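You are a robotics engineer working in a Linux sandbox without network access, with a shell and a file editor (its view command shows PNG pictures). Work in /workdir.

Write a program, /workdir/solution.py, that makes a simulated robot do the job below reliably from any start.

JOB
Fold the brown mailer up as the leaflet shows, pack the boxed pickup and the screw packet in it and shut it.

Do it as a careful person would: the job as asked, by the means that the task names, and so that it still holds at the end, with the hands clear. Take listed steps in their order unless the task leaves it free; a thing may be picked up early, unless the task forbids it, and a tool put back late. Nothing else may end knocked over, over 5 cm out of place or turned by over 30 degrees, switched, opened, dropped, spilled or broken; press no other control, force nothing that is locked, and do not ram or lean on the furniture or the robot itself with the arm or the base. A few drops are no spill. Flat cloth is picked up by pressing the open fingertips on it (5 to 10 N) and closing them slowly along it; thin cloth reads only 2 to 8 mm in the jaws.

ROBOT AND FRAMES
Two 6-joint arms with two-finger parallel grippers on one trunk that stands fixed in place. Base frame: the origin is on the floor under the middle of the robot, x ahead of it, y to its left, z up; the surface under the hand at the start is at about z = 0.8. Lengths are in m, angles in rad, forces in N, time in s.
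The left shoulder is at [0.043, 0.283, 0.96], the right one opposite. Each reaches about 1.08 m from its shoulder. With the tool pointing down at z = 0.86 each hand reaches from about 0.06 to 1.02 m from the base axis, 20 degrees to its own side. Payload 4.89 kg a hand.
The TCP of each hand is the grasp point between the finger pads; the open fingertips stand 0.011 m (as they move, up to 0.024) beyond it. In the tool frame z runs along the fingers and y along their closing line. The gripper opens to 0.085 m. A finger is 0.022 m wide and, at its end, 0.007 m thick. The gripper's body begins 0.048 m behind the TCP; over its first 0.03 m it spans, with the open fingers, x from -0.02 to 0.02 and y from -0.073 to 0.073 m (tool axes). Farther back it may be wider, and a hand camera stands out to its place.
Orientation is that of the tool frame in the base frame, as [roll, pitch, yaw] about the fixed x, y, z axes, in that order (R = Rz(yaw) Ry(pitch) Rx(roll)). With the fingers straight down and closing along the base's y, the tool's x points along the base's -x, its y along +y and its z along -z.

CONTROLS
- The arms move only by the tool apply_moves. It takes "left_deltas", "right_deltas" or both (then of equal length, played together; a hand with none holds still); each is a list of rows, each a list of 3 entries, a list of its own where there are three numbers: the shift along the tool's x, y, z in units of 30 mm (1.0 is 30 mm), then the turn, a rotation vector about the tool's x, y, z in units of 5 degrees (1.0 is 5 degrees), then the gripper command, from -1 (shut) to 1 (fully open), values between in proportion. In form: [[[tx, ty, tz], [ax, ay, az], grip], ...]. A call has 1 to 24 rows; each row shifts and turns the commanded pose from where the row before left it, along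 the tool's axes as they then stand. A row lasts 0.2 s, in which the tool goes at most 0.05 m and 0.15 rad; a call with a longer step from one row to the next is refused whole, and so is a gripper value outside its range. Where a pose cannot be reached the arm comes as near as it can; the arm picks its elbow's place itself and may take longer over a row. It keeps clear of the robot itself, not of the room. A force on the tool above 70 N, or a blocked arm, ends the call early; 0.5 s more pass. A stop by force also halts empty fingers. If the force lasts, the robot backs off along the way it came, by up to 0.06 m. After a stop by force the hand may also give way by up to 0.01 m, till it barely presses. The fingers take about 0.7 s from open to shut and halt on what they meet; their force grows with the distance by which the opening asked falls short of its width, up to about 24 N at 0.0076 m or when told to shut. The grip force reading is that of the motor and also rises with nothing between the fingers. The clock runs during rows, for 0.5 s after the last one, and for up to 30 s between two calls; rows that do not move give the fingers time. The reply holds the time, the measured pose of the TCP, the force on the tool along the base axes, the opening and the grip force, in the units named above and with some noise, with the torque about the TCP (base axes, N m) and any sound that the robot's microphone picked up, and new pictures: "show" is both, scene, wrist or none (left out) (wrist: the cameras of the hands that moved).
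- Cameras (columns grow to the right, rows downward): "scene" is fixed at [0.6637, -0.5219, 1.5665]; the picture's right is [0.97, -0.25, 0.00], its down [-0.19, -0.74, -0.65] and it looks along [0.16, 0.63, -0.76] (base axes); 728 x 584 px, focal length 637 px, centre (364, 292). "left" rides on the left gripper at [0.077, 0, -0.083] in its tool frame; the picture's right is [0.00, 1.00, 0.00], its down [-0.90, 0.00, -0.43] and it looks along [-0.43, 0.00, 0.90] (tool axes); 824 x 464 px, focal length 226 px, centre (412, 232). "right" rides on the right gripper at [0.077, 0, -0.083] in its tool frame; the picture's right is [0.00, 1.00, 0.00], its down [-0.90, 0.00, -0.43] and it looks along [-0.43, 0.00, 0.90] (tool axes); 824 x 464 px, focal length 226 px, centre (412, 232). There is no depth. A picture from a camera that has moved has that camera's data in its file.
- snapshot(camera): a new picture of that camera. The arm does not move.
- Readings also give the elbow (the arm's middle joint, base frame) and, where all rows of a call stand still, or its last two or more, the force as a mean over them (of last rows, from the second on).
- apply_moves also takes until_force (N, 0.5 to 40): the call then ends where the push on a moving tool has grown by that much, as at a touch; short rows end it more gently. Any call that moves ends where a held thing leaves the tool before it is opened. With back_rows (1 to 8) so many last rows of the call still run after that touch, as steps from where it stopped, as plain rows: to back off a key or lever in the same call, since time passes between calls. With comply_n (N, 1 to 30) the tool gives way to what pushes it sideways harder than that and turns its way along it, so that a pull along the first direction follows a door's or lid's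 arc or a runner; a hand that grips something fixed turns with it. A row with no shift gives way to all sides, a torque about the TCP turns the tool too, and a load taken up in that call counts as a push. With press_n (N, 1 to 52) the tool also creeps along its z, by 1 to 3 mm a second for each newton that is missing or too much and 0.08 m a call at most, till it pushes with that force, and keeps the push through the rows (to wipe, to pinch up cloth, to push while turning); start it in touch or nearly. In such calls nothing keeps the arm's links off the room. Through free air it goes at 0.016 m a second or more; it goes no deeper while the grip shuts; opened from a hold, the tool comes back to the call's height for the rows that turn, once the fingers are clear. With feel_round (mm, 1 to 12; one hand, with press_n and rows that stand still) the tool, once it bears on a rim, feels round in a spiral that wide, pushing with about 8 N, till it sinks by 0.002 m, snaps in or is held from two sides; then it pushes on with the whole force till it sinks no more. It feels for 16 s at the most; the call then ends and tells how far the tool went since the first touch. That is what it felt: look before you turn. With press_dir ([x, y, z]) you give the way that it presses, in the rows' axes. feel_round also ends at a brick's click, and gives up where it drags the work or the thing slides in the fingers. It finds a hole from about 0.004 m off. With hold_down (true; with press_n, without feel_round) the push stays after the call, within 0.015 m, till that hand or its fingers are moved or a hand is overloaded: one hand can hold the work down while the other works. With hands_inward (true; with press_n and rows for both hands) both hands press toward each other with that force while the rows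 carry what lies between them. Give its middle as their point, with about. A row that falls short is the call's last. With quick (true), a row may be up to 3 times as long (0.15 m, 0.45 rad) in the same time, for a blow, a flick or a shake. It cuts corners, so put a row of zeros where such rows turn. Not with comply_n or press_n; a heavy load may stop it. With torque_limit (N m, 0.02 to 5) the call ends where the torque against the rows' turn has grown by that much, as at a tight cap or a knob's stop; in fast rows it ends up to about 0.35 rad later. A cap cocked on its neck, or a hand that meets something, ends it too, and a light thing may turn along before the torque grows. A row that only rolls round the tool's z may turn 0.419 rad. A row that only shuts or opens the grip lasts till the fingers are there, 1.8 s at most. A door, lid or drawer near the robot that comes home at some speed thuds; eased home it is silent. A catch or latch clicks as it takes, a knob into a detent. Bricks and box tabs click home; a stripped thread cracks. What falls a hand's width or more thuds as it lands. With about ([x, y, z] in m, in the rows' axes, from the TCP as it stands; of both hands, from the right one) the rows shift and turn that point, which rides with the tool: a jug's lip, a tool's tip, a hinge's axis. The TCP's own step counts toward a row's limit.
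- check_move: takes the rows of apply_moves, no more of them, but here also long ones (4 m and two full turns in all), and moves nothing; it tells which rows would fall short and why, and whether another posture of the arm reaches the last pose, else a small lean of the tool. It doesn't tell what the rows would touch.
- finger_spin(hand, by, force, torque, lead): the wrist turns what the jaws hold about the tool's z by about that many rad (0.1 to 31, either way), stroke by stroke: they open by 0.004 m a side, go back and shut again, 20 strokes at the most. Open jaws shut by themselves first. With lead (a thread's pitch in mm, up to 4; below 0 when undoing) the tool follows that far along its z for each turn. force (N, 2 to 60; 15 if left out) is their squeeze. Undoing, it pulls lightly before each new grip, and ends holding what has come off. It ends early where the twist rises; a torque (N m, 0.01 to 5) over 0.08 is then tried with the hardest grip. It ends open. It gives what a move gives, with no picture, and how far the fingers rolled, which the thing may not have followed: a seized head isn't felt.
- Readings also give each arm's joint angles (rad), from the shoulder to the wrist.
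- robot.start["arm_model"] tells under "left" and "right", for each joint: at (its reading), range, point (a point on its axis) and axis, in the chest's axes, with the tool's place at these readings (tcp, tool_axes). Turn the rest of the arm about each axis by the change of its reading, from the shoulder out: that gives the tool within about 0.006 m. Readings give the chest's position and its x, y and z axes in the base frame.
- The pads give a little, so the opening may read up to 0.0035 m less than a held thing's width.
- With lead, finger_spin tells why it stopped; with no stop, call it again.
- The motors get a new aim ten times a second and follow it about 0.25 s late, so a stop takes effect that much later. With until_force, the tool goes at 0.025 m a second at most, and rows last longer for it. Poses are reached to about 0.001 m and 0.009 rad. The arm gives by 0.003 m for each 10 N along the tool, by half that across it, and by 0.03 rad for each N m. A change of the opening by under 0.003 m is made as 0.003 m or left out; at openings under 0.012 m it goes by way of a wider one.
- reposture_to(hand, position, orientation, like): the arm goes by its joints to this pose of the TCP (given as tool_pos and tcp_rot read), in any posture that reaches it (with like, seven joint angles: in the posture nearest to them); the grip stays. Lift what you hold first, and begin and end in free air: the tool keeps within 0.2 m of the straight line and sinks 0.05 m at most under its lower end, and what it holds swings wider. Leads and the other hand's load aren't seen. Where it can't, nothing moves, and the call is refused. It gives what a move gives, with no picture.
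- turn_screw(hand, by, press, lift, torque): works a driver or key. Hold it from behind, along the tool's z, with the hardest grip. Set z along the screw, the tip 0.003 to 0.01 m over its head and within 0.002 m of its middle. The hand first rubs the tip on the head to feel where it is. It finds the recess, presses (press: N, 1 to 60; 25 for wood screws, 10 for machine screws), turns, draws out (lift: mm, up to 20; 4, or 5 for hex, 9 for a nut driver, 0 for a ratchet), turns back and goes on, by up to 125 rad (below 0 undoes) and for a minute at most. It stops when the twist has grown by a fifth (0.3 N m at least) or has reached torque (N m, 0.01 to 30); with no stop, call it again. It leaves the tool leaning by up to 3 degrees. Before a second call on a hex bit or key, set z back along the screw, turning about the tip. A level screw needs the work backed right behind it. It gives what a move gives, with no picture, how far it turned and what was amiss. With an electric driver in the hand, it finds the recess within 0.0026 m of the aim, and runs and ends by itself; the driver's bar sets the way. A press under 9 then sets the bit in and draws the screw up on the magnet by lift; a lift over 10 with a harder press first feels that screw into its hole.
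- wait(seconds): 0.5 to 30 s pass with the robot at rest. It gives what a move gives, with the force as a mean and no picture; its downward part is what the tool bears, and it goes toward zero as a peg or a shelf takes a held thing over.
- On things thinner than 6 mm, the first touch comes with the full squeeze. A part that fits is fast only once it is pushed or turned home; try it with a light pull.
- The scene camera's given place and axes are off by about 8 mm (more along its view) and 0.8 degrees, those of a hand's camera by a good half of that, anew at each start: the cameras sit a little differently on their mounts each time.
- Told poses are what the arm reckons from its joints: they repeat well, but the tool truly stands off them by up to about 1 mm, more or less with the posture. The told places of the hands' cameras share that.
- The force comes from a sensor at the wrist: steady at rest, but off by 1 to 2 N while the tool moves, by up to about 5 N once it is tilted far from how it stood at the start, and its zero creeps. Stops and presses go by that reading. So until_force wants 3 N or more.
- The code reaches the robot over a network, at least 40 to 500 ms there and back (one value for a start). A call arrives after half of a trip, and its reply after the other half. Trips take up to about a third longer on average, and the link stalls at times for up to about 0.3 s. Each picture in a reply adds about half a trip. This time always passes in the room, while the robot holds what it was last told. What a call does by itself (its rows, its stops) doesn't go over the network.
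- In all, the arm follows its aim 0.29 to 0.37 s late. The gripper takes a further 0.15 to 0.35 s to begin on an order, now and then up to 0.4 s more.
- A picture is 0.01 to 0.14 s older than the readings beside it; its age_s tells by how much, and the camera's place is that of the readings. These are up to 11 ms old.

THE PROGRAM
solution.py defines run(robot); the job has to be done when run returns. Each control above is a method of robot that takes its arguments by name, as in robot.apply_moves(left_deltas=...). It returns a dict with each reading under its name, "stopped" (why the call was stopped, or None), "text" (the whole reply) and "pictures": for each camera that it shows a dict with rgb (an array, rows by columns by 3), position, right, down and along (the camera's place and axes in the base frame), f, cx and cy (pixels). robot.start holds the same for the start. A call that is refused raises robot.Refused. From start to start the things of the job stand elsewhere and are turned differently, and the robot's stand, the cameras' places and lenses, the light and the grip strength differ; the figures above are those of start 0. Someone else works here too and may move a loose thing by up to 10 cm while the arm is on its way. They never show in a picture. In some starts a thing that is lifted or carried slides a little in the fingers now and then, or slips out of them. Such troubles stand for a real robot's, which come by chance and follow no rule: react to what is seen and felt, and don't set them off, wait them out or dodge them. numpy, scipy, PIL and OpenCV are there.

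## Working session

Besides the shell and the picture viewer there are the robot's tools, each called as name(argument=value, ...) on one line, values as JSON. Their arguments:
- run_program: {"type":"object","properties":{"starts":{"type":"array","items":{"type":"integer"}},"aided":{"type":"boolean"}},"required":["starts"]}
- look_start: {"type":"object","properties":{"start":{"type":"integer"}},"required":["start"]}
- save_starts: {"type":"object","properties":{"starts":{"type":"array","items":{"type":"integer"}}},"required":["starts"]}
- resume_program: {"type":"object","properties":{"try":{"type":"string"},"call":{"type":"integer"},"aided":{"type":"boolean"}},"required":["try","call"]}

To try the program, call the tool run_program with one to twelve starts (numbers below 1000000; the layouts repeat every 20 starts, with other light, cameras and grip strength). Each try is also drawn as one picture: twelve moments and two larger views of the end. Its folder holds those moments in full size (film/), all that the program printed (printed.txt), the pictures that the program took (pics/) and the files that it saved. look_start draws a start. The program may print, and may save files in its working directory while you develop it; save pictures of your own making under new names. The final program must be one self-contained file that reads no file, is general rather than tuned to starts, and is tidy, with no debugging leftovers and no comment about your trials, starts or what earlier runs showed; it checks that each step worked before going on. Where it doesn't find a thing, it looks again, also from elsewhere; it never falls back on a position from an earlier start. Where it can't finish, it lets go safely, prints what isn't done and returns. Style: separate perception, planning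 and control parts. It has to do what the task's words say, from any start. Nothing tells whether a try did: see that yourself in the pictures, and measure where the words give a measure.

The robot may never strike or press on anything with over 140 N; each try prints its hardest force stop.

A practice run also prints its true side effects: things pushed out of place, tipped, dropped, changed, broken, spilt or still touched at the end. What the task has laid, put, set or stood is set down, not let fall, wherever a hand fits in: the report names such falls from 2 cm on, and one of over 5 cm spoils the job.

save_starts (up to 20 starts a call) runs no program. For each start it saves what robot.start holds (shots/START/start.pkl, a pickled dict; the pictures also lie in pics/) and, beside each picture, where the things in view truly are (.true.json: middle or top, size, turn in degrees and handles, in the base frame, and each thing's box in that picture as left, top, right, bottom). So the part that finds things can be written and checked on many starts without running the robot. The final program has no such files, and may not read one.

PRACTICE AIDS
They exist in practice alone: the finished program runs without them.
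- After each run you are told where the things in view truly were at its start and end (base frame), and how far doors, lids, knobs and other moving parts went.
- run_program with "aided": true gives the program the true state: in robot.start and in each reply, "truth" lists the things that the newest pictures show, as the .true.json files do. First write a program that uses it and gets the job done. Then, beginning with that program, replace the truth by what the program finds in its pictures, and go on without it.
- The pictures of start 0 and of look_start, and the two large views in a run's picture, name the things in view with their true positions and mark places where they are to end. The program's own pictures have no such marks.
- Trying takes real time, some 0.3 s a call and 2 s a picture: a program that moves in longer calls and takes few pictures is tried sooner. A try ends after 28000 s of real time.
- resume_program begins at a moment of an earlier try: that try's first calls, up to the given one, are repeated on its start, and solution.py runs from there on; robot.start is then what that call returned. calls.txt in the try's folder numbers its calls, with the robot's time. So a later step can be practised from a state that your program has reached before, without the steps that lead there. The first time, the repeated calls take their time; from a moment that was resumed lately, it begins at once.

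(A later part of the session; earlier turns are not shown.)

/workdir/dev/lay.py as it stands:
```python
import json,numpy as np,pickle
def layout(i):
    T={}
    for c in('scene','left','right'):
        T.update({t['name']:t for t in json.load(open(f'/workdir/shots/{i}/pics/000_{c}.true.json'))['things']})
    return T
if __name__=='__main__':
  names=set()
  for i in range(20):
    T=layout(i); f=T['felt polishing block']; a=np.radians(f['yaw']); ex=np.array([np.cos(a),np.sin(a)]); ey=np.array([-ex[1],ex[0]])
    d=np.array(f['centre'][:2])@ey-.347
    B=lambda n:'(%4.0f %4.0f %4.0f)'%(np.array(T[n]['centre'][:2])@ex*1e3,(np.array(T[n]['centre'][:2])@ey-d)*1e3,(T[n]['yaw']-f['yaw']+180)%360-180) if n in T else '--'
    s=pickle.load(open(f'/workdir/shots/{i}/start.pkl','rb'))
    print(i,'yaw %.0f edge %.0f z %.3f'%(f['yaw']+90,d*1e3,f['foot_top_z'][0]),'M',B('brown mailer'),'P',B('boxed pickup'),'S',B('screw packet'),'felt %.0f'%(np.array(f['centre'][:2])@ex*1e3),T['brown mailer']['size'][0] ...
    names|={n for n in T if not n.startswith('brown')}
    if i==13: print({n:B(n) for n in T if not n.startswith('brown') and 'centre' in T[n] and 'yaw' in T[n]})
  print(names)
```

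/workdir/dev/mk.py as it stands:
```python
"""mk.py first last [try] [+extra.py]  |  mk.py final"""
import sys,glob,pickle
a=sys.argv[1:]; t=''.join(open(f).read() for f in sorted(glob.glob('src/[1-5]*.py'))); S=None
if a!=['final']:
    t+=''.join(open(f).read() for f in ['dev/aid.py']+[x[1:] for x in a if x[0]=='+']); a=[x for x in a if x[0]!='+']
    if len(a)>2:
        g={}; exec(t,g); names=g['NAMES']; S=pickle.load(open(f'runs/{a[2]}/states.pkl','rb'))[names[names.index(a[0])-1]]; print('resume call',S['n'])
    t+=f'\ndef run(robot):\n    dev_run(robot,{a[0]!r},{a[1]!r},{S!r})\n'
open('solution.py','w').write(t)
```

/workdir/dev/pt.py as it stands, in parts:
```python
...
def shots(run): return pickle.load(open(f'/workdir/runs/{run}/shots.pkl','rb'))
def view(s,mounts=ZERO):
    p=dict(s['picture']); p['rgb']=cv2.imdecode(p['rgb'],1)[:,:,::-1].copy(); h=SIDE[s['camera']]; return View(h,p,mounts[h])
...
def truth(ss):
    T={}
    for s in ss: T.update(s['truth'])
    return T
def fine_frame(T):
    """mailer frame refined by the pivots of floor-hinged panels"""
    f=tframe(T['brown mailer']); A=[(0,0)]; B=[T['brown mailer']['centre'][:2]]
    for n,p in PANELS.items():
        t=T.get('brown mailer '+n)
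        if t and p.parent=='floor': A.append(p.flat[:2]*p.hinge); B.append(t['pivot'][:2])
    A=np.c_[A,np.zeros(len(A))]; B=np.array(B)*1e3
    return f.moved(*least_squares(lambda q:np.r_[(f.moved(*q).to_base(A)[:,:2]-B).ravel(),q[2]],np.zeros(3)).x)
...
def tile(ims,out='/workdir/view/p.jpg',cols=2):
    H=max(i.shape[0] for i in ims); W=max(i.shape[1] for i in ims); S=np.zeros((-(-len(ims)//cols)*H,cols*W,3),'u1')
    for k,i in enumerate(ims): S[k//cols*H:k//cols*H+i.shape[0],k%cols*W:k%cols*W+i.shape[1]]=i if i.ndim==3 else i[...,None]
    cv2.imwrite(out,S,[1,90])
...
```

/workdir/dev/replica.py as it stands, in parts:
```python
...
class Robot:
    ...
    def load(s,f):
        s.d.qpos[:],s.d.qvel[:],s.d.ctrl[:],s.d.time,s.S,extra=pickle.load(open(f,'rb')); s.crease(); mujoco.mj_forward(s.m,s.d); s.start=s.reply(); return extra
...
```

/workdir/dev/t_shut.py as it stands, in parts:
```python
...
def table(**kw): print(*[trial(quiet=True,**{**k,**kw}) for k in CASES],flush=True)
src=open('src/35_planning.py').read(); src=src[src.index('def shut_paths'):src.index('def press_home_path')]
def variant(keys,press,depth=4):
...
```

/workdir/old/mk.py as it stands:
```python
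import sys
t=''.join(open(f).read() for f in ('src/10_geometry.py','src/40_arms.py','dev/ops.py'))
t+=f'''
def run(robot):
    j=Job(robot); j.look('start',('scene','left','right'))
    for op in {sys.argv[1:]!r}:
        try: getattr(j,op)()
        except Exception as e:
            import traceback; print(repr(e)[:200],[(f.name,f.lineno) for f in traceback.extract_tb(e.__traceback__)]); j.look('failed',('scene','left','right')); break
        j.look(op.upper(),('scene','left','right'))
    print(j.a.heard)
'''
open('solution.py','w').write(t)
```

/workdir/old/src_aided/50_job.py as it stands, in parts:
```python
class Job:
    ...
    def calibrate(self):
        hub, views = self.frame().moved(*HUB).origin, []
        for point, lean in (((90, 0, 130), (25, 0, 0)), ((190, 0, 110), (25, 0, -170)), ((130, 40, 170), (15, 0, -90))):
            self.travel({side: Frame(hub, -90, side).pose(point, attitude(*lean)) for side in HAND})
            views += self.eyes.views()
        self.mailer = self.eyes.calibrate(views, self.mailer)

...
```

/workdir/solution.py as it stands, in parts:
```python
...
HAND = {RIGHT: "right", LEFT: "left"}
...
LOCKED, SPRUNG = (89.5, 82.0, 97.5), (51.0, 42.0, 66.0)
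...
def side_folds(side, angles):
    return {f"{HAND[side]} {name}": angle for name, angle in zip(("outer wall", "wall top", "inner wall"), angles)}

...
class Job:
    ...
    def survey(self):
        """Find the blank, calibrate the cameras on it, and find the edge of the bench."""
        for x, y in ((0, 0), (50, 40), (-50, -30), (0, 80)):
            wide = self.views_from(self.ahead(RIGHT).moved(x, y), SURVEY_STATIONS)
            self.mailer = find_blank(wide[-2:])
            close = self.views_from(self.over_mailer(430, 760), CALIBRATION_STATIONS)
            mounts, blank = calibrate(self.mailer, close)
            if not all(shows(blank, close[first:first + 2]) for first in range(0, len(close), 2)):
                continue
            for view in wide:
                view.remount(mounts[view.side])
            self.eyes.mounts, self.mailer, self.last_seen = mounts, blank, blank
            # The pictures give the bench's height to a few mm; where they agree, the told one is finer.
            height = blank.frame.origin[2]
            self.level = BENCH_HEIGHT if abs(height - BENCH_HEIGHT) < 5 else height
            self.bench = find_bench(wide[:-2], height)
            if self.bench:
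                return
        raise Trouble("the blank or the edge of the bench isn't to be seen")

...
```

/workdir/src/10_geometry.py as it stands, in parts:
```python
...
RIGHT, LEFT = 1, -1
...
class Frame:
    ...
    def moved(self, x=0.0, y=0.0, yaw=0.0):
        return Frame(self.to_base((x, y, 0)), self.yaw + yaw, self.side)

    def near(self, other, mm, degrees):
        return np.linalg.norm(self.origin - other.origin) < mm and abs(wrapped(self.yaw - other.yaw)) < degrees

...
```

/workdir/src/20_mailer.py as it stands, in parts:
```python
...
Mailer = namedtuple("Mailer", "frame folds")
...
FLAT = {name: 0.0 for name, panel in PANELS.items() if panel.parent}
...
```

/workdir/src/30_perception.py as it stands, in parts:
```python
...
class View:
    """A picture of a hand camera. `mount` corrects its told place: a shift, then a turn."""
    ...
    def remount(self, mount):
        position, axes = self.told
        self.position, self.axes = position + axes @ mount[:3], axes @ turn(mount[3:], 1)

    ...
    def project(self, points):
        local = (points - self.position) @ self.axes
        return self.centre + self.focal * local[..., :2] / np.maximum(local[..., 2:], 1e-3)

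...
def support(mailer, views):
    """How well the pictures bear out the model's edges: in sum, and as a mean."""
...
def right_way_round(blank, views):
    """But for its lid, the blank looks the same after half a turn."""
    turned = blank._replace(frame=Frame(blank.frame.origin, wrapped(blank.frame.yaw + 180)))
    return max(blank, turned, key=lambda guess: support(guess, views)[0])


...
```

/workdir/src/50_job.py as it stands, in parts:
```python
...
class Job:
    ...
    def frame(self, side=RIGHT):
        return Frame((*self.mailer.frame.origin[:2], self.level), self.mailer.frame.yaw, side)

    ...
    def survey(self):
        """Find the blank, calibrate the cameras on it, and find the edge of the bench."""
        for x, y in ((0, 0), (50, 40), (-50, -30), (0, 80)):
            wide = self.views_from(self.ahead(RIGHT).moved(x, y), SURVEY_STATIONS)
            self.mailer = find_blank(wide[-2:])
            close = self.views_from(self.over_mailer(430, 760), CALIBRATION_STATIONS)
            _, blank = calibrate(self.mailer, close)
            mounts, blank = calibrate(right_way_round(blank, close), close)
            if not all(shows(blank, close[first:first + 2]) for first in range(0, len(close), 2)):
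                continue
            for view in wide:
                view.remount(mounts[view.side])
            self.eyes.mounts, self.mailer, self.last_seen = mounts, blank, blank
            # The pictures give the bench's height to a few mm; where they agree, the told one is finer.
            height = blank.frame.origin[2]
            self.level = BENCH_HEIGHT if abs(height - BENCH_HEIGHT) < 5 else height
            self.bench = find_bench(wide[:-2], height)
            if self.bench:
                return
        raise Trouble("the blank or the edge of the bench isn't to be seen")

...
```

```bash
cd /workdir && python3 - <<'EOF'
p='src/50_job.py'; t=open(p).read()
t=t.replace("""            _, blank = calibrate(self.mailer, close)
            mounts, blank = calibrate(right_way_round(blank, close), close)
""","""            mounts, blank = calibrate(self.mailer, close)
            blank = right_way_round(blank, close)
""")
open(p,'w').write(t)
EOF
cat > dev/t_flip.py <<'EOF'
exec(open('/workdir/dev/pt.py').read())
for run in sys.argv[1:]:
    S=[s for s in shots(run) if s['tag']=='survey']
    T=fine_frame(truth(S[:14])); out=[]
    V=[view(s) for s in S[:14]]; wide,close=V[:6],V[6:14]
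    for d in ((0,0,0),(0,0,180),(0,60,0),(0,100,180),(0,0,90),(65,0,0),(0,-90,0)):
        for v in close: v.remount(np.zeros(6))
        _,c=calibrate(Mailer(T.moved(*d),FLAT),close); c=right_way_round(c,close)
        out+=['%s %.2f |'%('ok' if c.frame.near(T,5,1) else 'WRONG',min(support(c,close[k:k+2])[1] for k in range(0,8,2)))]
    print(run,*out,flush=True)
EOF
python3 dev/t_flip.py 046_start15 047_start5 051_start0 > /tmp/a.txt &
python3 dev/t_flip.py 052_start13 051_start18 052_start19 > /tmp/b.txt; wait; cat /tmp/a.txt /tmp/b.txt
```

```text
046_start15 ok 0.65 | ok 0.65 | ok 0.65 | WRONG 0.24 | WRONG 0.27 | ok 0.65 | WRONG 0.26 |
047_start5 ok 0.65 | ok 0.65 | WRONG 0.43 | WRONG 0.25 | WRONG 0.25 | ok 0.65 | WRONG 0.26 |
051_start0 ok 0.62 | ok 0.62 | ok 0.62 | WRONG 0.27 | WRONG 0.26 | ok 0.62 | WRONG 0.27 |
052_start13 ok 0.64 | ok 0.64 | WRONG 0.37 | WRONG 0.27 | WRONG 0.24 | ok 0.64 | WRONG 0.24 |
051_start18 ok 0.63 | ok 0.63 | ok 0.63 | WRONG 0.27 | WRONG 0.26 | ok 0.63 | WRONG 0.22 |
052_start19 ok 0.66 | ok 0.66 | ok 0.66 | WRONG 0.24 | WRONG 0.28 | ok 0.66 | WRONG 0.25 |
```

```bash
cd /workdir && python3 dev/mk.py final && wc solution.py && python3 -m pyflakes solution.py 2>&1 | head; python3 - <<'EOF'
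import ast,re,collections
t=open('/workdir/solution.py').read(); tree=ast.parse(t)
names=[]
for n in ast.walk(tree):
    if isinstance(n,(ast.FunctionDef,ast.ClassDef)): names.append(n.name)
    if isinstance(n,(ast.Import,ast.ImportFrom)): names+=[a.asname or a.name for a in n.names]
    if isinstance(n,ast.Name) and isinstance(n.ctx,ast.Store): names.append(n.id)
    if isinstance(n,ast.arg): names.append(n.arg)
print('used once:',[n for n in set(names) if len(re.findall(r'\b'+n+r'\b',t))<2])
print('max line',max(map(len,t.splitlines())))
for i,l in enumerate(t.splitlines(),1):
    if '#' in l and '---' not in l: print(i,l)
    if re.search(r'open\(|pickle|truth|print\(',l): print('**',i,l)
EOF
grep -n -B4 -A3 '^Step = ' solution.py; grep -n -B3 '^# -----' solution.py | head -60
```

```text
 1453  7845 69043 solution.py
python3.13: No module named pyflakes
used once: []
max line 126
19 # Geometry
86 # The things of the job, in mm. The mailer's frame lies under the middle of its
87 # floor, with x along its length and y toward the lid.
143 # Perception. The card is nearly the colour of the bench, so the mailer is found
144 # by laying a model of its edges over the pictures of both hand cameras.
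535 # Planning. Paths are laid out for the right hand; a frame seen from the left
536 # side mirrors them. Card springs back about halfway, so folds go far past square.
543 # Stations of the hands for pictures: fingertips, attitude and opening.
828 # Control
909             # Card that slides out from between the fingers is no reason to halt a fold.
990     # Looking
1022             # The pictures give the bench's height to a few mm; where they agree, the told one is finer.
1059     # Ways of handling card
1136     # The steps
** 1435                 print(f"While trying to {step.name}: {trouble}")
** 1450         print("The mailer is folded, packed and shut.")
** 1453         print(f"Stopped: {trouble}. Not done: {', '.join(step.name for step in steps) or 'the whole job'}.")
955-                self.told[side] = now._replace(opening=b.opening)
956-        return index
957-
958-
959:Step = namedtuple("Step", "name do done")
960-ATTEMPTS = 4
961-HOLDING_FORCE = 21
962-
15-from scipy.spatial import ConvexHull
16-from scipy.spatial.transform import Rotation
17-
18:# ---------------------------------------------------------------------------
19-# Geometry
20:# ---------------------------------------------------------------------------
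--
82-        tcp = np.asarray(point, float) - axes @ (np.asarray(at, float) + Z * tip_reach(opening))
83-        return Pose(self.to_base(tcp), self.axes @ axes @ np.diag([1.0, self.side, 1.0]), opening)
84-
85:# ---------------------------------------------------------------------------
86-# The things of the job, in mm. The mailer's frame lies under the middle of its
87-# floor, with x along its length and y toward the lid.
88:# ---------------------------------------------------------------------------
--
139-def side_folds(side, angles):
140-    return {f"{HAND[side]} {name}": angle for name, angle in zip(("outer wall", "wall top", "inner wall"), angles)}
141-
142:# ---------------------------------------------------------------------------
143-# Perception. The card is nearly the colour of the bench, so the mailer is found
144-# by laying a model of its edges over the pictures of both hand cameras.
145:# ---------------------------------------------------------------------------
--
531-        return [self.view(side) for side in HAND]
532-
533-
534:# ---------------------------------------------------------------------------
535-# Planning. Paths are laid out for the right hand; a frame seen from the left
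536-# side mirrors them. Card springs back about halfway, so folds go far past square.
537:# ---------------------------------------------------------------------------
--
824-    return sweep(frame, LID_CREASE, [(lid - 10, 66, 0, -8, -90), (93.5, 66, 0, -8, -90)])
825-
826-
827:# ---------------------------------------------------------------------------
828-# Control
829:# ---------------------------------------------------------------------------
```

```bash
cd /workdir && python3 - <<'EOF'
p='src/50_job.py'; t=open(p).read().lstrip('\n')
t='''# ---------------------------------------------------------------------------
# The job: perception, planning and control put together, step by step.
# ---------------------------------------------------------------------------

'''+t
open(p,'w').write(t)
import glob
for f in glob.glob('src/[1-5]*.py'):
    s=open(f).read().strip('\n')+'\n'; open(f,'w').write(s)
p='dev/mk.py'; t=open(p).read()
t=t.replace("t=''.join(open(f).read() for f in sorted(glob.glob('src/[1-5]*.py')))","t='\\n\\n'.join(open(f).read() for f in sorted(glob.glob('src/[1-5]*.py')))")
open(p,'w').write(t)
EOF
python3 dev/mk.py final && python3 -c "
import ast;ast.parse(open('/workdir/solution.py').read());print('ok')"; awk 'length>120{print FILENAME": "FNR": "$0}' solution.py; cp solution.py old/final_v1.py
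```

```text
ok
solution.py: 409:     guesses = [hoped] + [refolded(hoped, side_folds(side, SPRUNG)) for side in HAND if f"{HAND[side]} wall top" in worked]
solution.py: 674:     return hook + sweep(frame, crease, [(60, 45, *lean), (100, 48, *lean), (80, 48, *lean), (30, 54, *lean), (18, 72, *lean)])
```

```bash
cd /workdir && python3 - <<'EOF'
p='src/30_perception.py'; t=open(p).read()
t=t.replace('''side_folds(side, SPRUNG)) for side in HAND if f"{HAND[side]} wall top" in worked]''','''side_folds(side, SPRUNG))
                         for side in HAND if f"{HAND[side]} wall top" in worked]''')
open(p,'w').write(t)
p='src/35_planning.py'; t=open(p).read()
t=t.replace('''(80, 48, *lean), (30, 54, *lean), (18, 72, *lean)])''','''(80, 48, *lean),
                                       (30, 54, *lean), (18, 72, *lean)])''')
open(p,'w').write(t)
EOF
python3 dev/mk.py final && awk 'length>120' solution.py; python3 -c "exec(open('/workdir/solution.py').read())" && cp solution.py old/final_v1.py
```

```text
(no output)
```

run_program(starts=[33,25,35,28])

```text
start 33: the program ran to its end; ended at 1201 s after 517 calls; force stops 0; side effects: none; picture: runs/053_start33/film.png
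truly, at the start (base frame, m): brown mailer middle [0.629, -0.102, 0.801], turned -83.0 degrees; boxed pickup middle [0.871, 0.053, 0.809], turned -164.0 degrees; brown mailer inside top [0.633, -0.101, 0.803], turned -83.0 degrees; screw packet middle [0.763, -0.382, 0.808], turned -101.0 degrees; brown mailer left inner wall middle [0.608, 0.08, 0.801], turned to -0.0 degrees (shut 90.0, open 0.0); brown mailer left wall top middle [0.612, 0.048, 0.801], turned to -0.0 degrees (shut 90.0, open 0.0); brown mailer left outer wall middle [0.616, 0.015, 0.801], turned to -0.0 degrees (shut 90.0, open 0.0); brown mailer left front ear middle [0.543, -0.006, 0.801], turned to -0.0 degrees (shut 90.0, open 0.0); brown mailer left back ear middle [0.691, 0.011, 0.801], turned to 0.0 degrees (shut 90.0, open 0.0); brown mailer right inner wall middle [0.65, -0.283, 0.801], turned to -0.0 degrees (shut 90.0, open 0.0); brown mailer right front ear middle [0.567, -0.215, 0.801], turned to -0.0 degrees (shut 90.0, open 0.0); brown mailer left lid wing middle [0.767, 0.013, 0.801], turned to 0.0 degrees (shut 90.0, open 0.0); brown mailer right wall top middle [0.647, -0.252, 0.801], turned to -0.0 degrees (shut 90.0, open 0.0); felt polishing block middle [0.539, -0.557, 0.818], turned -104.0 degrees; brown mailer right outer wall middle [0.643, -0.219, 0.801], turned to -0.0 degrees (shut 90.0, open 0.0); brown mailer front wall middle [0.554, -0.11, 0.801], turned to -0.0 degrees (shut 90.0, open 0.0)
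truly, at the end (base frame, m): brown mailer left wall top middle [0.512, 0.071, 0.86], turned to 90.9 degrees (shut 90.0, open 0.0); brown mailer right wall top middle [0.503, -0.099, 0.861], turned to 88.7 degrees (shut 90.0, open 0.0); brown mailer left lid wing middle [0.512, 0.063, 0.839], turned to 89.4 degrees (shut 90.0, open 0.0); brown mailer left outer wall middle [0.512, 0.074, 0.831], turned to 89.5 degrees (shut 90.0, open 0.0); brown mailer left inner wall middle [0.511, 0.067, 0.832], turned to 88.4 degrees (shut 90.0, open 0.0); brown mailer right lid wing middle [0.504, -0.091, 0.839], turned to 89.7 degrees (shut 90.0, open 0.0); brown mailer right outer wall middle [0.502, -0.102, 0.831], turned to 89.5 degrees (shut 90.0, open 0.0); brown mailer right inner wall middle [0.503, -0.095, 0.832], turned to 90.6 degrees (shut 90.0, open 0.0); brown mailer lid middle [0.507, -0.014, 0.86], turned to 89.5 degrees (shut 90.0, open 0.0); brown mailer back wall middle [0.553, -0.016, 0.831], turned to 91.2 degrees (shut 90.0, open 0.0); brown mailer tuck flap middle [0.463, -0.012, 0.833], turned to 90.1 degrees (shut 90.0, open 0.0); brown mailer front wall middle [0.46, -0.011, 0.831], turned to 89.2 degrees (shut 90.0, open 0.0); cloths drawer middle [0.452, -0.277, 0.671], slid to 0.0 (shut 0.0, open 0.336); felt polishing block middle [0.539, -0.557, 0.818], turned -104.0 degrees; mailer leaflet middle [0.968, -0.332, 0.943], turned -104.0 degrees
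truly, parts that move: brown mailer left inner wall turns from 90 (shut) to 0 (open) degrees: -0 at the start, -0 to 108.4 on the way, 88.4 at the end; brown mailer left wall top turns from 90 (shut) to 0 (open) degrees: -0 at the start, -0.4 to 98.9 on the way, 90.9 at the end; brown mailer left outer wall turns from 90 (shut) to 0 (open) degrees: -0 at the start, -0.4 to 90.4 on the way, 89.5 at the end; brown mailer left front ear turns from 90 (shut) to 0 (open) degrees: -0 at the start, -26.7 to 168.8 on the way, 89.4 at the end; brown mailer left back ear turns from 90 (shut) to 0 (open) degrees: 0 at the start, -21 to 164.1 on the way, 89.4 at the end; brown mailer right inner wall turns from 90 (shut) to 0 (open) degrees: -0 at the start, -0 to 108.8 on the way, 90.6 at the end; brown mailer right front ear turns from 90 (shut) to 0 (open) degrees: -0 at the start, -26.7 to 163.2 on the way, 89.4 at the end; brown mailer left lid wing turns from 90 (shut) to 0 (open) degrees: 0 at the start, -0.9 to 163 on the way, 89.4 at the end
The mailer is folded, packed and shut.

start 25: the program ran to its end; ended at 1272 s after 536 calls; force stops 0; side effects: none; picture: runs/053_start25/film.png
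truly, at the start (base frame, m): brown mailer middle [0.768, -0.108, 0.801], turned 79.0 degrees; boxed pickup middle [0.915, 0.114, 0.809], turned -78.0 degrees; brown mailer inside top [0.764, -0.107, 0.803], turned 79.0 degrees; screw packet middle [0.909, -0.337, 0.808], turned -118.0 degrees; brown mailer left inner wall middle [0.733, -0.287, 0.801], turned to -0.0 degrees (shut 90.0, open 0.0); brown mailer left wall top middle [0.739, -0.256, 0.801], turned to -0.0 degrees (shut 90.0, open 0.0); brown mailer left back ear middle [0.675, -0.196, 0.801], turned to 0.0 degrees (shut 90.0, open 0.0); brown mailer left lid wing middle [0.602, -0.175, 0.801], turned to 0.0 degrees (shut 90.0, open 0.0); brown mailer left outer wall middle [0.746, -0.223, 0.801], turned to -0.0 degrees (shut 90.0, open 0.0); brown mailer right lid wing middle [0.64, 0.018, 0.801], turned to 0.0 degrees (shut 90.0, open 0.0); brown mailer left front ear middle [0.821, -0.225, 0.801], turned to -0.0 degrees (shut 90.0, open 0.0); brown mailer back wall middle [0.693, -0.093, 0.801], turned to -0.0 degrees (shut 90.0, open 0.0); brown mailer lid middle [0.62, -0.079, 0.801], turned to -0.0 degrees (shut 90.0, open 0.0); brown mailer tuck flap middle [0.551, -0.065, 0.801], turned to -0.0 degrees (shut 90.0, open 0.0); brown mailer right back ear middle [0.715, 0.01, 0.801], turned to 0.0 degrees (shut 90.0, open 0.0); felt polishing block middle [0.713, -0.598, 0.818], turned -92.0 degrees
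truly, at the end (base frame, m): brown mailer right wall top middle [0.493, -0.093, 0.861], turned to 90.3 degrees (shut 90.0, open 0.0); brown mailer left wall top middle [0.489, 0.077, 0.861], turned to 89.4 degrees (shut 90.0, open 0.0); brown mailer right outer wall middle [0.493, -0.096, 0.831], turned to 89.5 degrees (shut 90.0, open 0.0); brown mailer right lid wing middle [0.495, -0.085, 0.838], turned to 88.9 degrees (shut 90.0, open 0.0); brown mailer left outer wall middle [0.489, 0.081, 0.831], turned to 89.5 degrees (shut 90.0, open 0.0); brown mailer left lid wing middle [0.491, 0.069, 0.838], turned to 89.7 degrees (shut 90.0, open 0.0); brown mailer right inner wall middle [0.493, -0.089, 0.832], turned to 89.0 degrees (shut 90.0, open 0.0); brown mailer left inner wall middle [0.489, 0.073, 0.832], turned to 89.9 degrees (shut 90.0, open 0.0); brown mailer lid middle [0.491, -0.008, 0.859], turned to 90.7 degrees (shut 90.0, open 0.0); brown mailer back wall middle [0.537, -0.007, 0.831], turned to 91.1 degrees (shut 90.0, open 0.0); brown mailer tuck flap middle [0.447, -0.009, 0.832], turned to 88.9 degrees (shut 90.0, open 0.0); brown mailer front wall middle [0.444, -0.009, 0.831], turned to 89.3 degrees (shut 90.0, open 0.0); strings drawer middle [0.588, 0.236, 0.671], slid to 0.0 (shut 0.0, open 0.336); cloths drawer middle [0.569, -0.344, 0.671], slid to 0.0 (shut 0.0, open 0.336); nine-volt battery middle [0.716, 0.555, 0.812], turned -92.0 degrees
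truly, parts that move: brown mailer left inner wall turns from 90 (shut) to 0 (open) degrees: -0 at the start, -0 to 102.1 on the way, 89.9 at the end; brown mailer left wall top turns from 90 (shut) to 0 (open) degrees: -0 at the start, -0.4 to 98.8 on the way, 89.4 at the end; brown mailer left back ear turns from 90 (shut) to 0 (open) degrees: 0 at the start, -26.5 to 160.8 on the way, 89.4 at the end; brown mailer left lid wing turns from 90 (shut) to 0 (open) degrees: 0 at the start, -0.7 to 163.4 on the way, 89.7 at the end; brown mailer left outer wall turns from 90 (shut) to 0 (open) degrees: -0 at the start, -0 to 90.4 on the way, 89.5 at the end; brown mailer right lid wing turns from 90 (shut) to 0 (open) degrees: 0 at the start, 0 to 163.6 on the way, 88.9 at the end; brown mailer left front ear turns from 90 (shut) to 0 (open) degrees: -0 at the start, -24.3 to 169.4 on the way, 89.4 at the end; brown mailer back wall turns from 90 (shut) to 0 (open) degrees: -0 at the start, -0 to 147.3 on the way, 91.1 at the end
While trying to shut the lid: the tuck flap isn't inside the front wall
The mailer is folded, packed and shut.

start 35: the program ran to its end; ended at 1493 s after 532 calls; force stops 0; side effects: none; picture: runs/053_start35/film.png
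truly, at the start (base frame, m): brown mailer middle [0.61, 0.149, 0.801], turned 104.0 degrees; boxed pickup middle [0.697, 0.432, 0.809], turned -85.0 degrees; brown mailer inside top [0.606, 0.148, 0.803], turned 104.0 degrees; screw packet middle [0.788, 0.024, 0.808], turned -70.0 degrees; brown mailer left inner wall middle [0.654, -0.029, 0.801], turned to -0.0 degrees (shut 90.0, open 0.0); felt polishing block middle [0.702, -0.278, 0.818], turned -79.0 degrees; brown mailer left wall top middle [0.647, 0.002, 0.801], turned to -0.0 degrees (shut 90.0, open 0.0); brown mailer left back ear middle [0.563, 0.029, 0.801], turned to 0.0 degrees (shut 90.0, open 0.0); brown mailer left outer wall middle [0.639, 0.034, 0.801], turned to -0.0 degrees (shut 90.0, open 0.0); brown mailer left lid wing middle [0.488, 0.017, 0.801], turned to 0.0 degrees (shut 90.0, open 0.0); brown mailer right inner wall middle [0.566, 0.326, 0.801], turned to -0.0 degrees (shut 90.0, open 0.0); brown mailer right wall top middle [0.574, 0.295, 0.801], turned to -0.0 degrees (shut 90.0, open 0.0); brown mailer left front ear middle [0.708, 0.065, 0.801], turned to -0.0 degrees (shut 90.0, open 0.0); brown mailer right outer wall middle [0.582, 0.263, 0.801], turned to -0.0 degrees (shut 90.0, open 0.0); brown mailer right back ear middle [0.513, 0.233, 0.801], turned to 0.0 degrees (shut 90.0, open 0.0); brown mailer right front ear middle [0.657, 0.269, 0.801], turned to -0.0 degrees (shut 90.0, open 0.0)
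truly, at the end (base frame, m): brown mailer right wall top middle [0.511, -0.089, 0.861], turned to 90.2 degrees (shut 90.0, open 0.0); brown mailer left wall top middle [0.51, 0.082, 0.861], turned to 90.0 degrees (shut 90.0, open 0.0); brown mailer right outer wall middle [0.511, -0.092, 0.831], turned to 89.5 degrees (shut 90.0, open 0.0); brown mailer right lid wing middle [0.513, -0.08, 0.838], turned to 90.6 degrees (shut 90.0, open 0.0); brown mailer left outer wall middle [0.51, 0.085, 0.831], turned to 89.5 degrees (shut 90.0, open 0.0); brown mailer right inner wall middle [0.511, -0.085, 0.832], turned to 89.1 degrees (shut 90.0, open 0.0); brown mailer left lid wing middle [0.511, 0.073, 0.838], turned to 91.0 degrees (shut 90.0, open 0.0); brown mailer left inner wall middle [0.51, 0.078, 0.832], turned to 89.3 degrees (shut 90.0, open 0.0); felt polishing block middle [0.702, -0.278, 0.818], turned -79.0 degrees; brown mailer lid middle [0.511, -0.003, 0.86], turned to 90.0 degrees (shut 90.0, open 0.0); brown mailer back wall middle [0.557, -0.003, 0.831], turned to 91.2 degrees (shut 90.0, open 0.0); brown mailer tuck flap middle [0.467, -0.004, 0.833], turned to 89.6 degrees (shut 90.0, open 0.0); brown mailer front wall middle [0.464, -0.004, 0.831], turned to 89.2 degrees (shut 90.0, open 0.0); open wax tin middle [0.859, -0.246, 0.81], turned -79.0 degrees; bench tuner switch middle [0.827, 0.477, 0.845], turned to -0.0 degrees (shut 0.0, open 50.0); mailer leaflet middle [0.965, 0.12, 0.943], turned -78.0 degrees
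truly, parts that move: brown mailer left inner wall turns from 90 (shut) to 0 (open) degrees: -0 at the start, -0 to 101.8 on the way, 89.3 at the end; brown mailer left wall top turns from 90 (shut) to 0 (open) degrees: -0 at the start, -0.4 to 98.9 on the way, 90 at the end; brown mailer left back ear turns from 90 (shut) to 0 (open) degrees: 0 at the start, -29.1 to 164.3 on the way, 89.4 at the end; brown mailer left outer wall turns from 90 (shut) to 0 (open) degrees: -0 at the start, -0.1 to 90.4 on the way, 89.5 at the end; brown mailer left lid wing turns from 90 (shut) to 0 (open) degrees: 0 at the start, -0.9 to 161.6 on the way, 91 at the end; brown mailer right inner wall turns from 90 (shut) to 0 (open) degrees: -0 at the start, -0 to 102.6 on the way, 89.1 at the end; brown mailer right wall top turns from 90 (shut) to 0 (open) degrees: -0 at the start, -0 to 98.9 on the way, 90.2 at the end; brown mailer left front ear turns from 90 (shut) to 0 (open) degrees: -0 at the start, -53.3 to 167.2 on the way, 89.4 at the end
The mailer is folded, packed and shut.

start 28: the program ran to its end; ended at 1149 s after 495 calls; force stops 0; side effects: none; picture: runs/053_start28/film.png
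truly, at the start (base frame, m): brown mailer middle [0.621, -0.18, 0.801], turned -65.0 degrees; boxed pickup middle [0.813, 0.12, 0.809], turned -96.0 degrees; brown mailer inside top [0.625, -0.178, 0.803], turned -65.0 degrees; screw packet middle [0.787, -0.291, 0.808], turned -101.0 degrees; brown mailer right inner wall middle [0.699, -0.346, 0.801], turned to -0.0 degrees (shut 90.0, open 0.0); brown mailer right wall top middle [0.685, -0.317, 0.801], turned to -0.0 degrees (shut 90.0, open 0.0); brown mailer right front ear middle [0.599, -0.307, 0.801], turned to -0.0 degrees (shut 90.0, open 0.0); brown mailer right outer wall middle [0.671, -0.287, 0.801], turned to -0.0 degrees (shut 90.0, open 0.0); felt polishing block middle [0.577, -0.541, 0.818], turned -96.0 degrees; brown mailer right back ear middle [0.733, -0.244, 0.801], turned to 0.0 degrees (shut 90.0, open 0.0); open wax tin middle [0.737, -0.557, 0.81], turned -96.0 degrees; brown mailer left inner wall middle [0.543, -0.015, 0.801], turned to -0.0 degrees (shut 90.0, open 0.0); brown mailer front wall middle [0.553, -0.212, 0.801], turned to -0.0 degrees (shut 90.0, open 0.0); fret rubber middle [0.899, -0.427, 1.292], turned -88.0 degrees; brown mailer left wall top middle [0.557, -0.044, 0.801], turned to -0.0 degrees (shut 90.0, open 0.0); brown mailer right lid wing middle [0.799, -0.205, 0.801], turned to 0.0 degrees (shut 90.0, open 0.0)
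truly, at the end (base frame, m): brown mailer right wall top middle [0.509, -0.086, 0.861], turned to 82.7 degrees (shut 90.0, open 0.0); brown mailer left wall top middle [0.503, 0.085, 0.861], turned to 81.9 degrees (shut 90.0, open 0.0); brown mailer right outer wall middle [0.509, -0.089, 0.831], turned to 89.6 degrees (shut 90.0, open 0.0); brown mailer right lid wing middle [0.51, -0.078, 0.837], turned to 89.0 degrees (shut 90.0, open 0.0); brown mailer right inner wall middle [0.509, -0.082, 0.833], turned to 96.6 degrees (shut 90.0, open 0.0); brown mailer left outer wall middle [0.503, 0.088, 0.831], turned to 89.6 degrees (shut 90.0, open 0.0); brown mailer left lid wing middle [0.505, 0.077, 0.837], turned to 89.0 degrees (shut 90.0, open 0.0); brown mailer left inner wall middle [0.503, 0.081, 0.833], turned to 97.3 degrees (shut 90.0, open 0.0); brown mailer lid middle [0.506, -0.001, 0.858], turned to 91.5 degrees (shut 90.0, open 0.0); brown mailer back wall middle [0.552, 0.001, 0.831], turned to 91.3 degrees (shut 90.0, open 0.0); brown mailer tuck flap middle [0.462, -0.002, 0.83], turned to 88.1 degrees (shut 90.0, open 0.0); brown mailer front wall middle [0.459, -0.002, 0.831], turned to 89.2 degrees (shut 90.0, open 0.0); felt polishing block middle [0.577, -0.541, 0.818], turned -96.0 degrees; mailer leaflet middle [0.955, -0.222, 0.943], turned -95.0 degrees; bench tuner switch middle [0.92, 0.143, 0.845], turned to -0.0 degrees (shut 0.0, open 50.0); nut blank middle [0.876, 0.434, 0.806], turned -96.0 degrees
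truly, parts that move: brown mailer right inner wall turns from 90 (shut) to 0 (open) degrees: -0 at the start, -0 to 109.5 on the way, 96.6 at the end; brown mailer right wall top turns from 90 (shut) to 0 (open) degrees: -0 at the start, -0 to 95.7 on the way, 82.7 at the end; brown mailer right front ear turns from 90 (shut) to 0 (open) degrees: -0 at the start, -27.9 to 162.1 on the way, 89.4 at the end; brown mailer right outer wall turns from 90 (shut) to 0 (open) degrees: -0 at the start, -0 to 90.4 on the way, 89.6 at the end; brown mailer right back ear turns from 90 (shut) to 0 (open) degrees: 0 at the start, -23.3 to 156.3 on the way, 89.4 at the end; brown mailer left inner wall turns from 90 (shut) to 0 (open) degrees: -0 at the start, -0 to 109.1 on the way, 97.3 at the end; brown mailer front wall turns from 90 (shut) to 0 (open) degrees: -0 at the start, -0 to 146.9 on the way, 89.2 at the end; brown mailer left wall top turns from 90 (shut) to 0 (open) degrees: -0 at the start, -0.4 to 98.9 on the way, 81.9 at the end
The mailer is folded, packed and shut.
```

View /workdir/runs/053_start28/film.png

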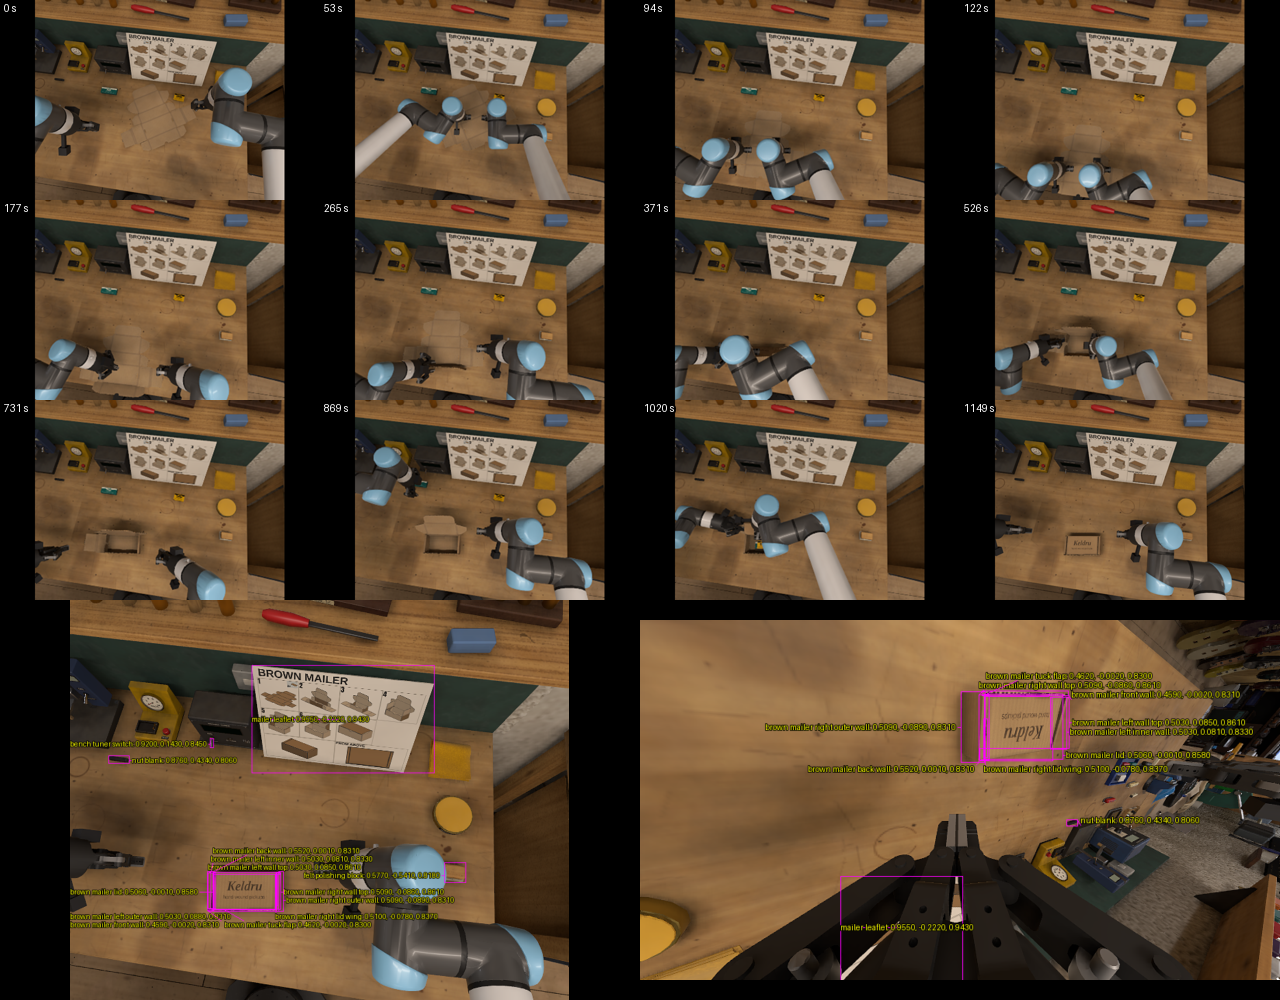

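```bash
cd /workdir && ls runs/053_start25 runs/053_start25/film; ls runs/053_start25/pics | tail -40 | tr '\n' ' '; tail -60 runs/053_start25/calls.txt | cut -c1-150; cat dev/lg.py
```

```text
runs/053_start25:
calls.txt
film
film.png
pics
printed.txt
solution.py

runs/053_start25/film:
00_0s.png
01_56s.png
02_93s.png
03_141s.png
04_202s.png
05_287s.png
06_411s.png
07_577s.png
08_822s.png
09_975s.png
10_1146s.png
11_1272s.png
547_left.json 547_left.png 549_right.json 549_right.png 550_left.json 550_left.png 552_right.json 552_right.png 553_left.json 553_left.png 555_left.json 555_left.png 565_right.json 565_right.png 566_left.json 566_left.png 568_right.json 568_right.png 569_left.json 569_left.png 571_left.json 571_left.png 576_right.json 576_right.png 577_left.json 577_left.png 579_right.json 579_right.png 580_left.json 580_left.png 582_left.json 582_left.png 587_right.json 587_right.png 588_left.json 588_left.png 591_right.json 591_right.png 592_left.json 592_left.png 477 1135.1 s apply_moves
478 1135.2 s snapshot
479 1135.4 s snapshot
480 1146.0 s apply_moves
481 1146.0 s snapshot
482 1152.8 s apply_moves
483 1158.3 s apply_moves
484 1162.2 s apply_moves
485 1167.3 s apply_moves
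486 1168.7 s apply_moves
487 1170.1 s apply_moves
488 1174.0 s apply_moves
489 1174.1 s snapshot
490 1174.3 s snapshot
491 1176.1 s apply_moves
492 1176.2 s snapshot
493 1176.4 s snapshot
494 1184.4 s apply_moves
495 1184.5 s snapshot
496 1184.7 s snapshot
497 1186.5 s apply_moves
498 1186.6 s snapshot
499 1186.8 s snapshot
500 1194.2 s apply_moves
501 1194.3 s snapshot
502 1198.5 s apply_moves
503 1201.8 s apply_moves
504 1207.4 s apply_moves
505 1212.2 s apply_moves
506 1217.2 s apply_moves
507 1219.4 s apply_moves
508 1221.7 s apply_moves
509 1225.7 s apply_moves
510 1225.8 s snapshot
511 1226.0 s snapshot
512 1228.0 s apply_moves
513 1228.1 s snapshot
514 1228.2 s snapshot
515 1236.0 s apply_moves
516 1236.1 s snapshot
517 1238.8 s apply_moves
518 1243.3 s apply_moves
519 1245.7 s apply_moves
520 1248.2 s apply_moves
521 1248.3 s snapshot
522 1248.5 s snapshot
523 1250.3 s apply_moves
524 1250.4 s snapshot
525 1250.6 s snapshot
526 1257.5 s apply_moves
527 1257.6 s snapshot
528 1260.0 s apply_moves
529 1265.0 s apply_moves
530 1267.3 s apply_moves
531 1269.9 s apply_moves
532 1270.0 s snapshot
533 1270.2 s snapshot
534 1272.1 s apply_moves
535 1272.2 s snapshot
536 1272.4 s snapshot
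"""lg.py run tag [from] : tips in mailer frame, forces"""
exec(open('dev/pt.py').read())
run,tag=sys.argv[1:3]; St=pickle.load(open(f'runs/{run}/states.pkl','rb')); L=[l for l in pickle.load(open(f'runs/{run}/log.pkl','rb')) if l[1]==tag]
f=Frame(*[s for s in shots(run) if s['tag']==tag][0]['before'][:2])
for n,t,o in L:
    out=[]
    for h in sys.argv[3:] or('left','right'):
        R=Rotation.from_euler('xyz',o[h+'_tcp_rot']).as_matrix(); w=o[h+'_width']*1e3
        out+=[h[0],f.from_base(np.array(o[h+'_tool_pos'])*1e3+R[:,2]*tip_reach(max(w,0))).round().astype(int),'w%.1f'%w,'F',(f.axes.T@o[h+'_force']).round().astype(int)]
    print(n,*out,(o['stopped'] or '')[:22])
```

```bash
cd /workdir && ls runs/053_start25/pics | grep png | tail -32 | tr '\n' ' '; python3 - <<'EOF'
exec(open('dev/pt.py').read())
import glob
fs=sorted(glob.glob('runs/053_start25/pics/*.png'))[-28:]
ims=[]
for f in fs:
    j=json.load(open(f[:-3]+'json'))
    if f==fs[0]: print(j)
EOF
```

```text
507_left.png 509_right.png 510_left.png 513_left.png 528_right.png 529_left.png 531_right.png 532_left.png 535_left.png 543_right.png 544_left.png 546_right.png 547_left.png 549_right.png 550_left.png 552_right.png 553_left.png 555_left.png 565_right.png 566_left.png 568_right.png 569_left.png 571_left.png 576_right.png 577_left.png 579_right.png 580_left.png 582_left.png 587_right.png 588_left.png 591_right.png 592_left.png {'position': [0.3693, -0.2518, 1.0554], 'right': [-0.1705, 0.8817, 0.4399], 'down': [0.7055, -0.2024, 0.6792], 'along': [0.6879, 0.4261, -0.5876], 'f': 225.6, 'cx': 412.0, 'cy': 232.0, 'age_s': 0.034}
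```

```bash
cd /workdir && cat > dev/crop.py <<'EOF'
"""crop.py run x y pics... : crops round a place"""
exec(open('/workdir/dev/pt.py').read())
def pic(run,n,mount=np.zeros(6)):
    f=glob.glob(f'/workdir/runs/{run}/pics/{int(n):03d}_*.png')[0]; j=json.load(open(f[:-3]+'json')); j['rgb']=cv2.imread(f)[:,:,::-1].copy()
    return View(LEFT if 'left' in f else RIGHT,j,mount)
if __name__=='__main__':
    run=sys.argv[1]; c=np.array([float(sys.argv[2]),float(sys.argv[3]),870]); ims=[]
    for n in sys.argv[4:]:
        v=pic(run,n); u=v.project(c); im=cv2.getRectSubPix(v.rgb[:,:,::-1].copy(),(220,190),tuple(map(float,u)))
        im=cv2.resize((255*(im/255)**.75).astype('u1'),None,fx=1.8,fy=1.8,interpolation=cv2.INTER_CUBIC); cv2.putText(im,n,(4,16),0,.5,(255,255,255)); ims.append(im)
    tile(ims,cols=4)
EOF
python3 dev/crop.py 053_start25 500 -5 528 529 531 532 543 544 546 547 565 566 568 569
```

```text
(no output)
```

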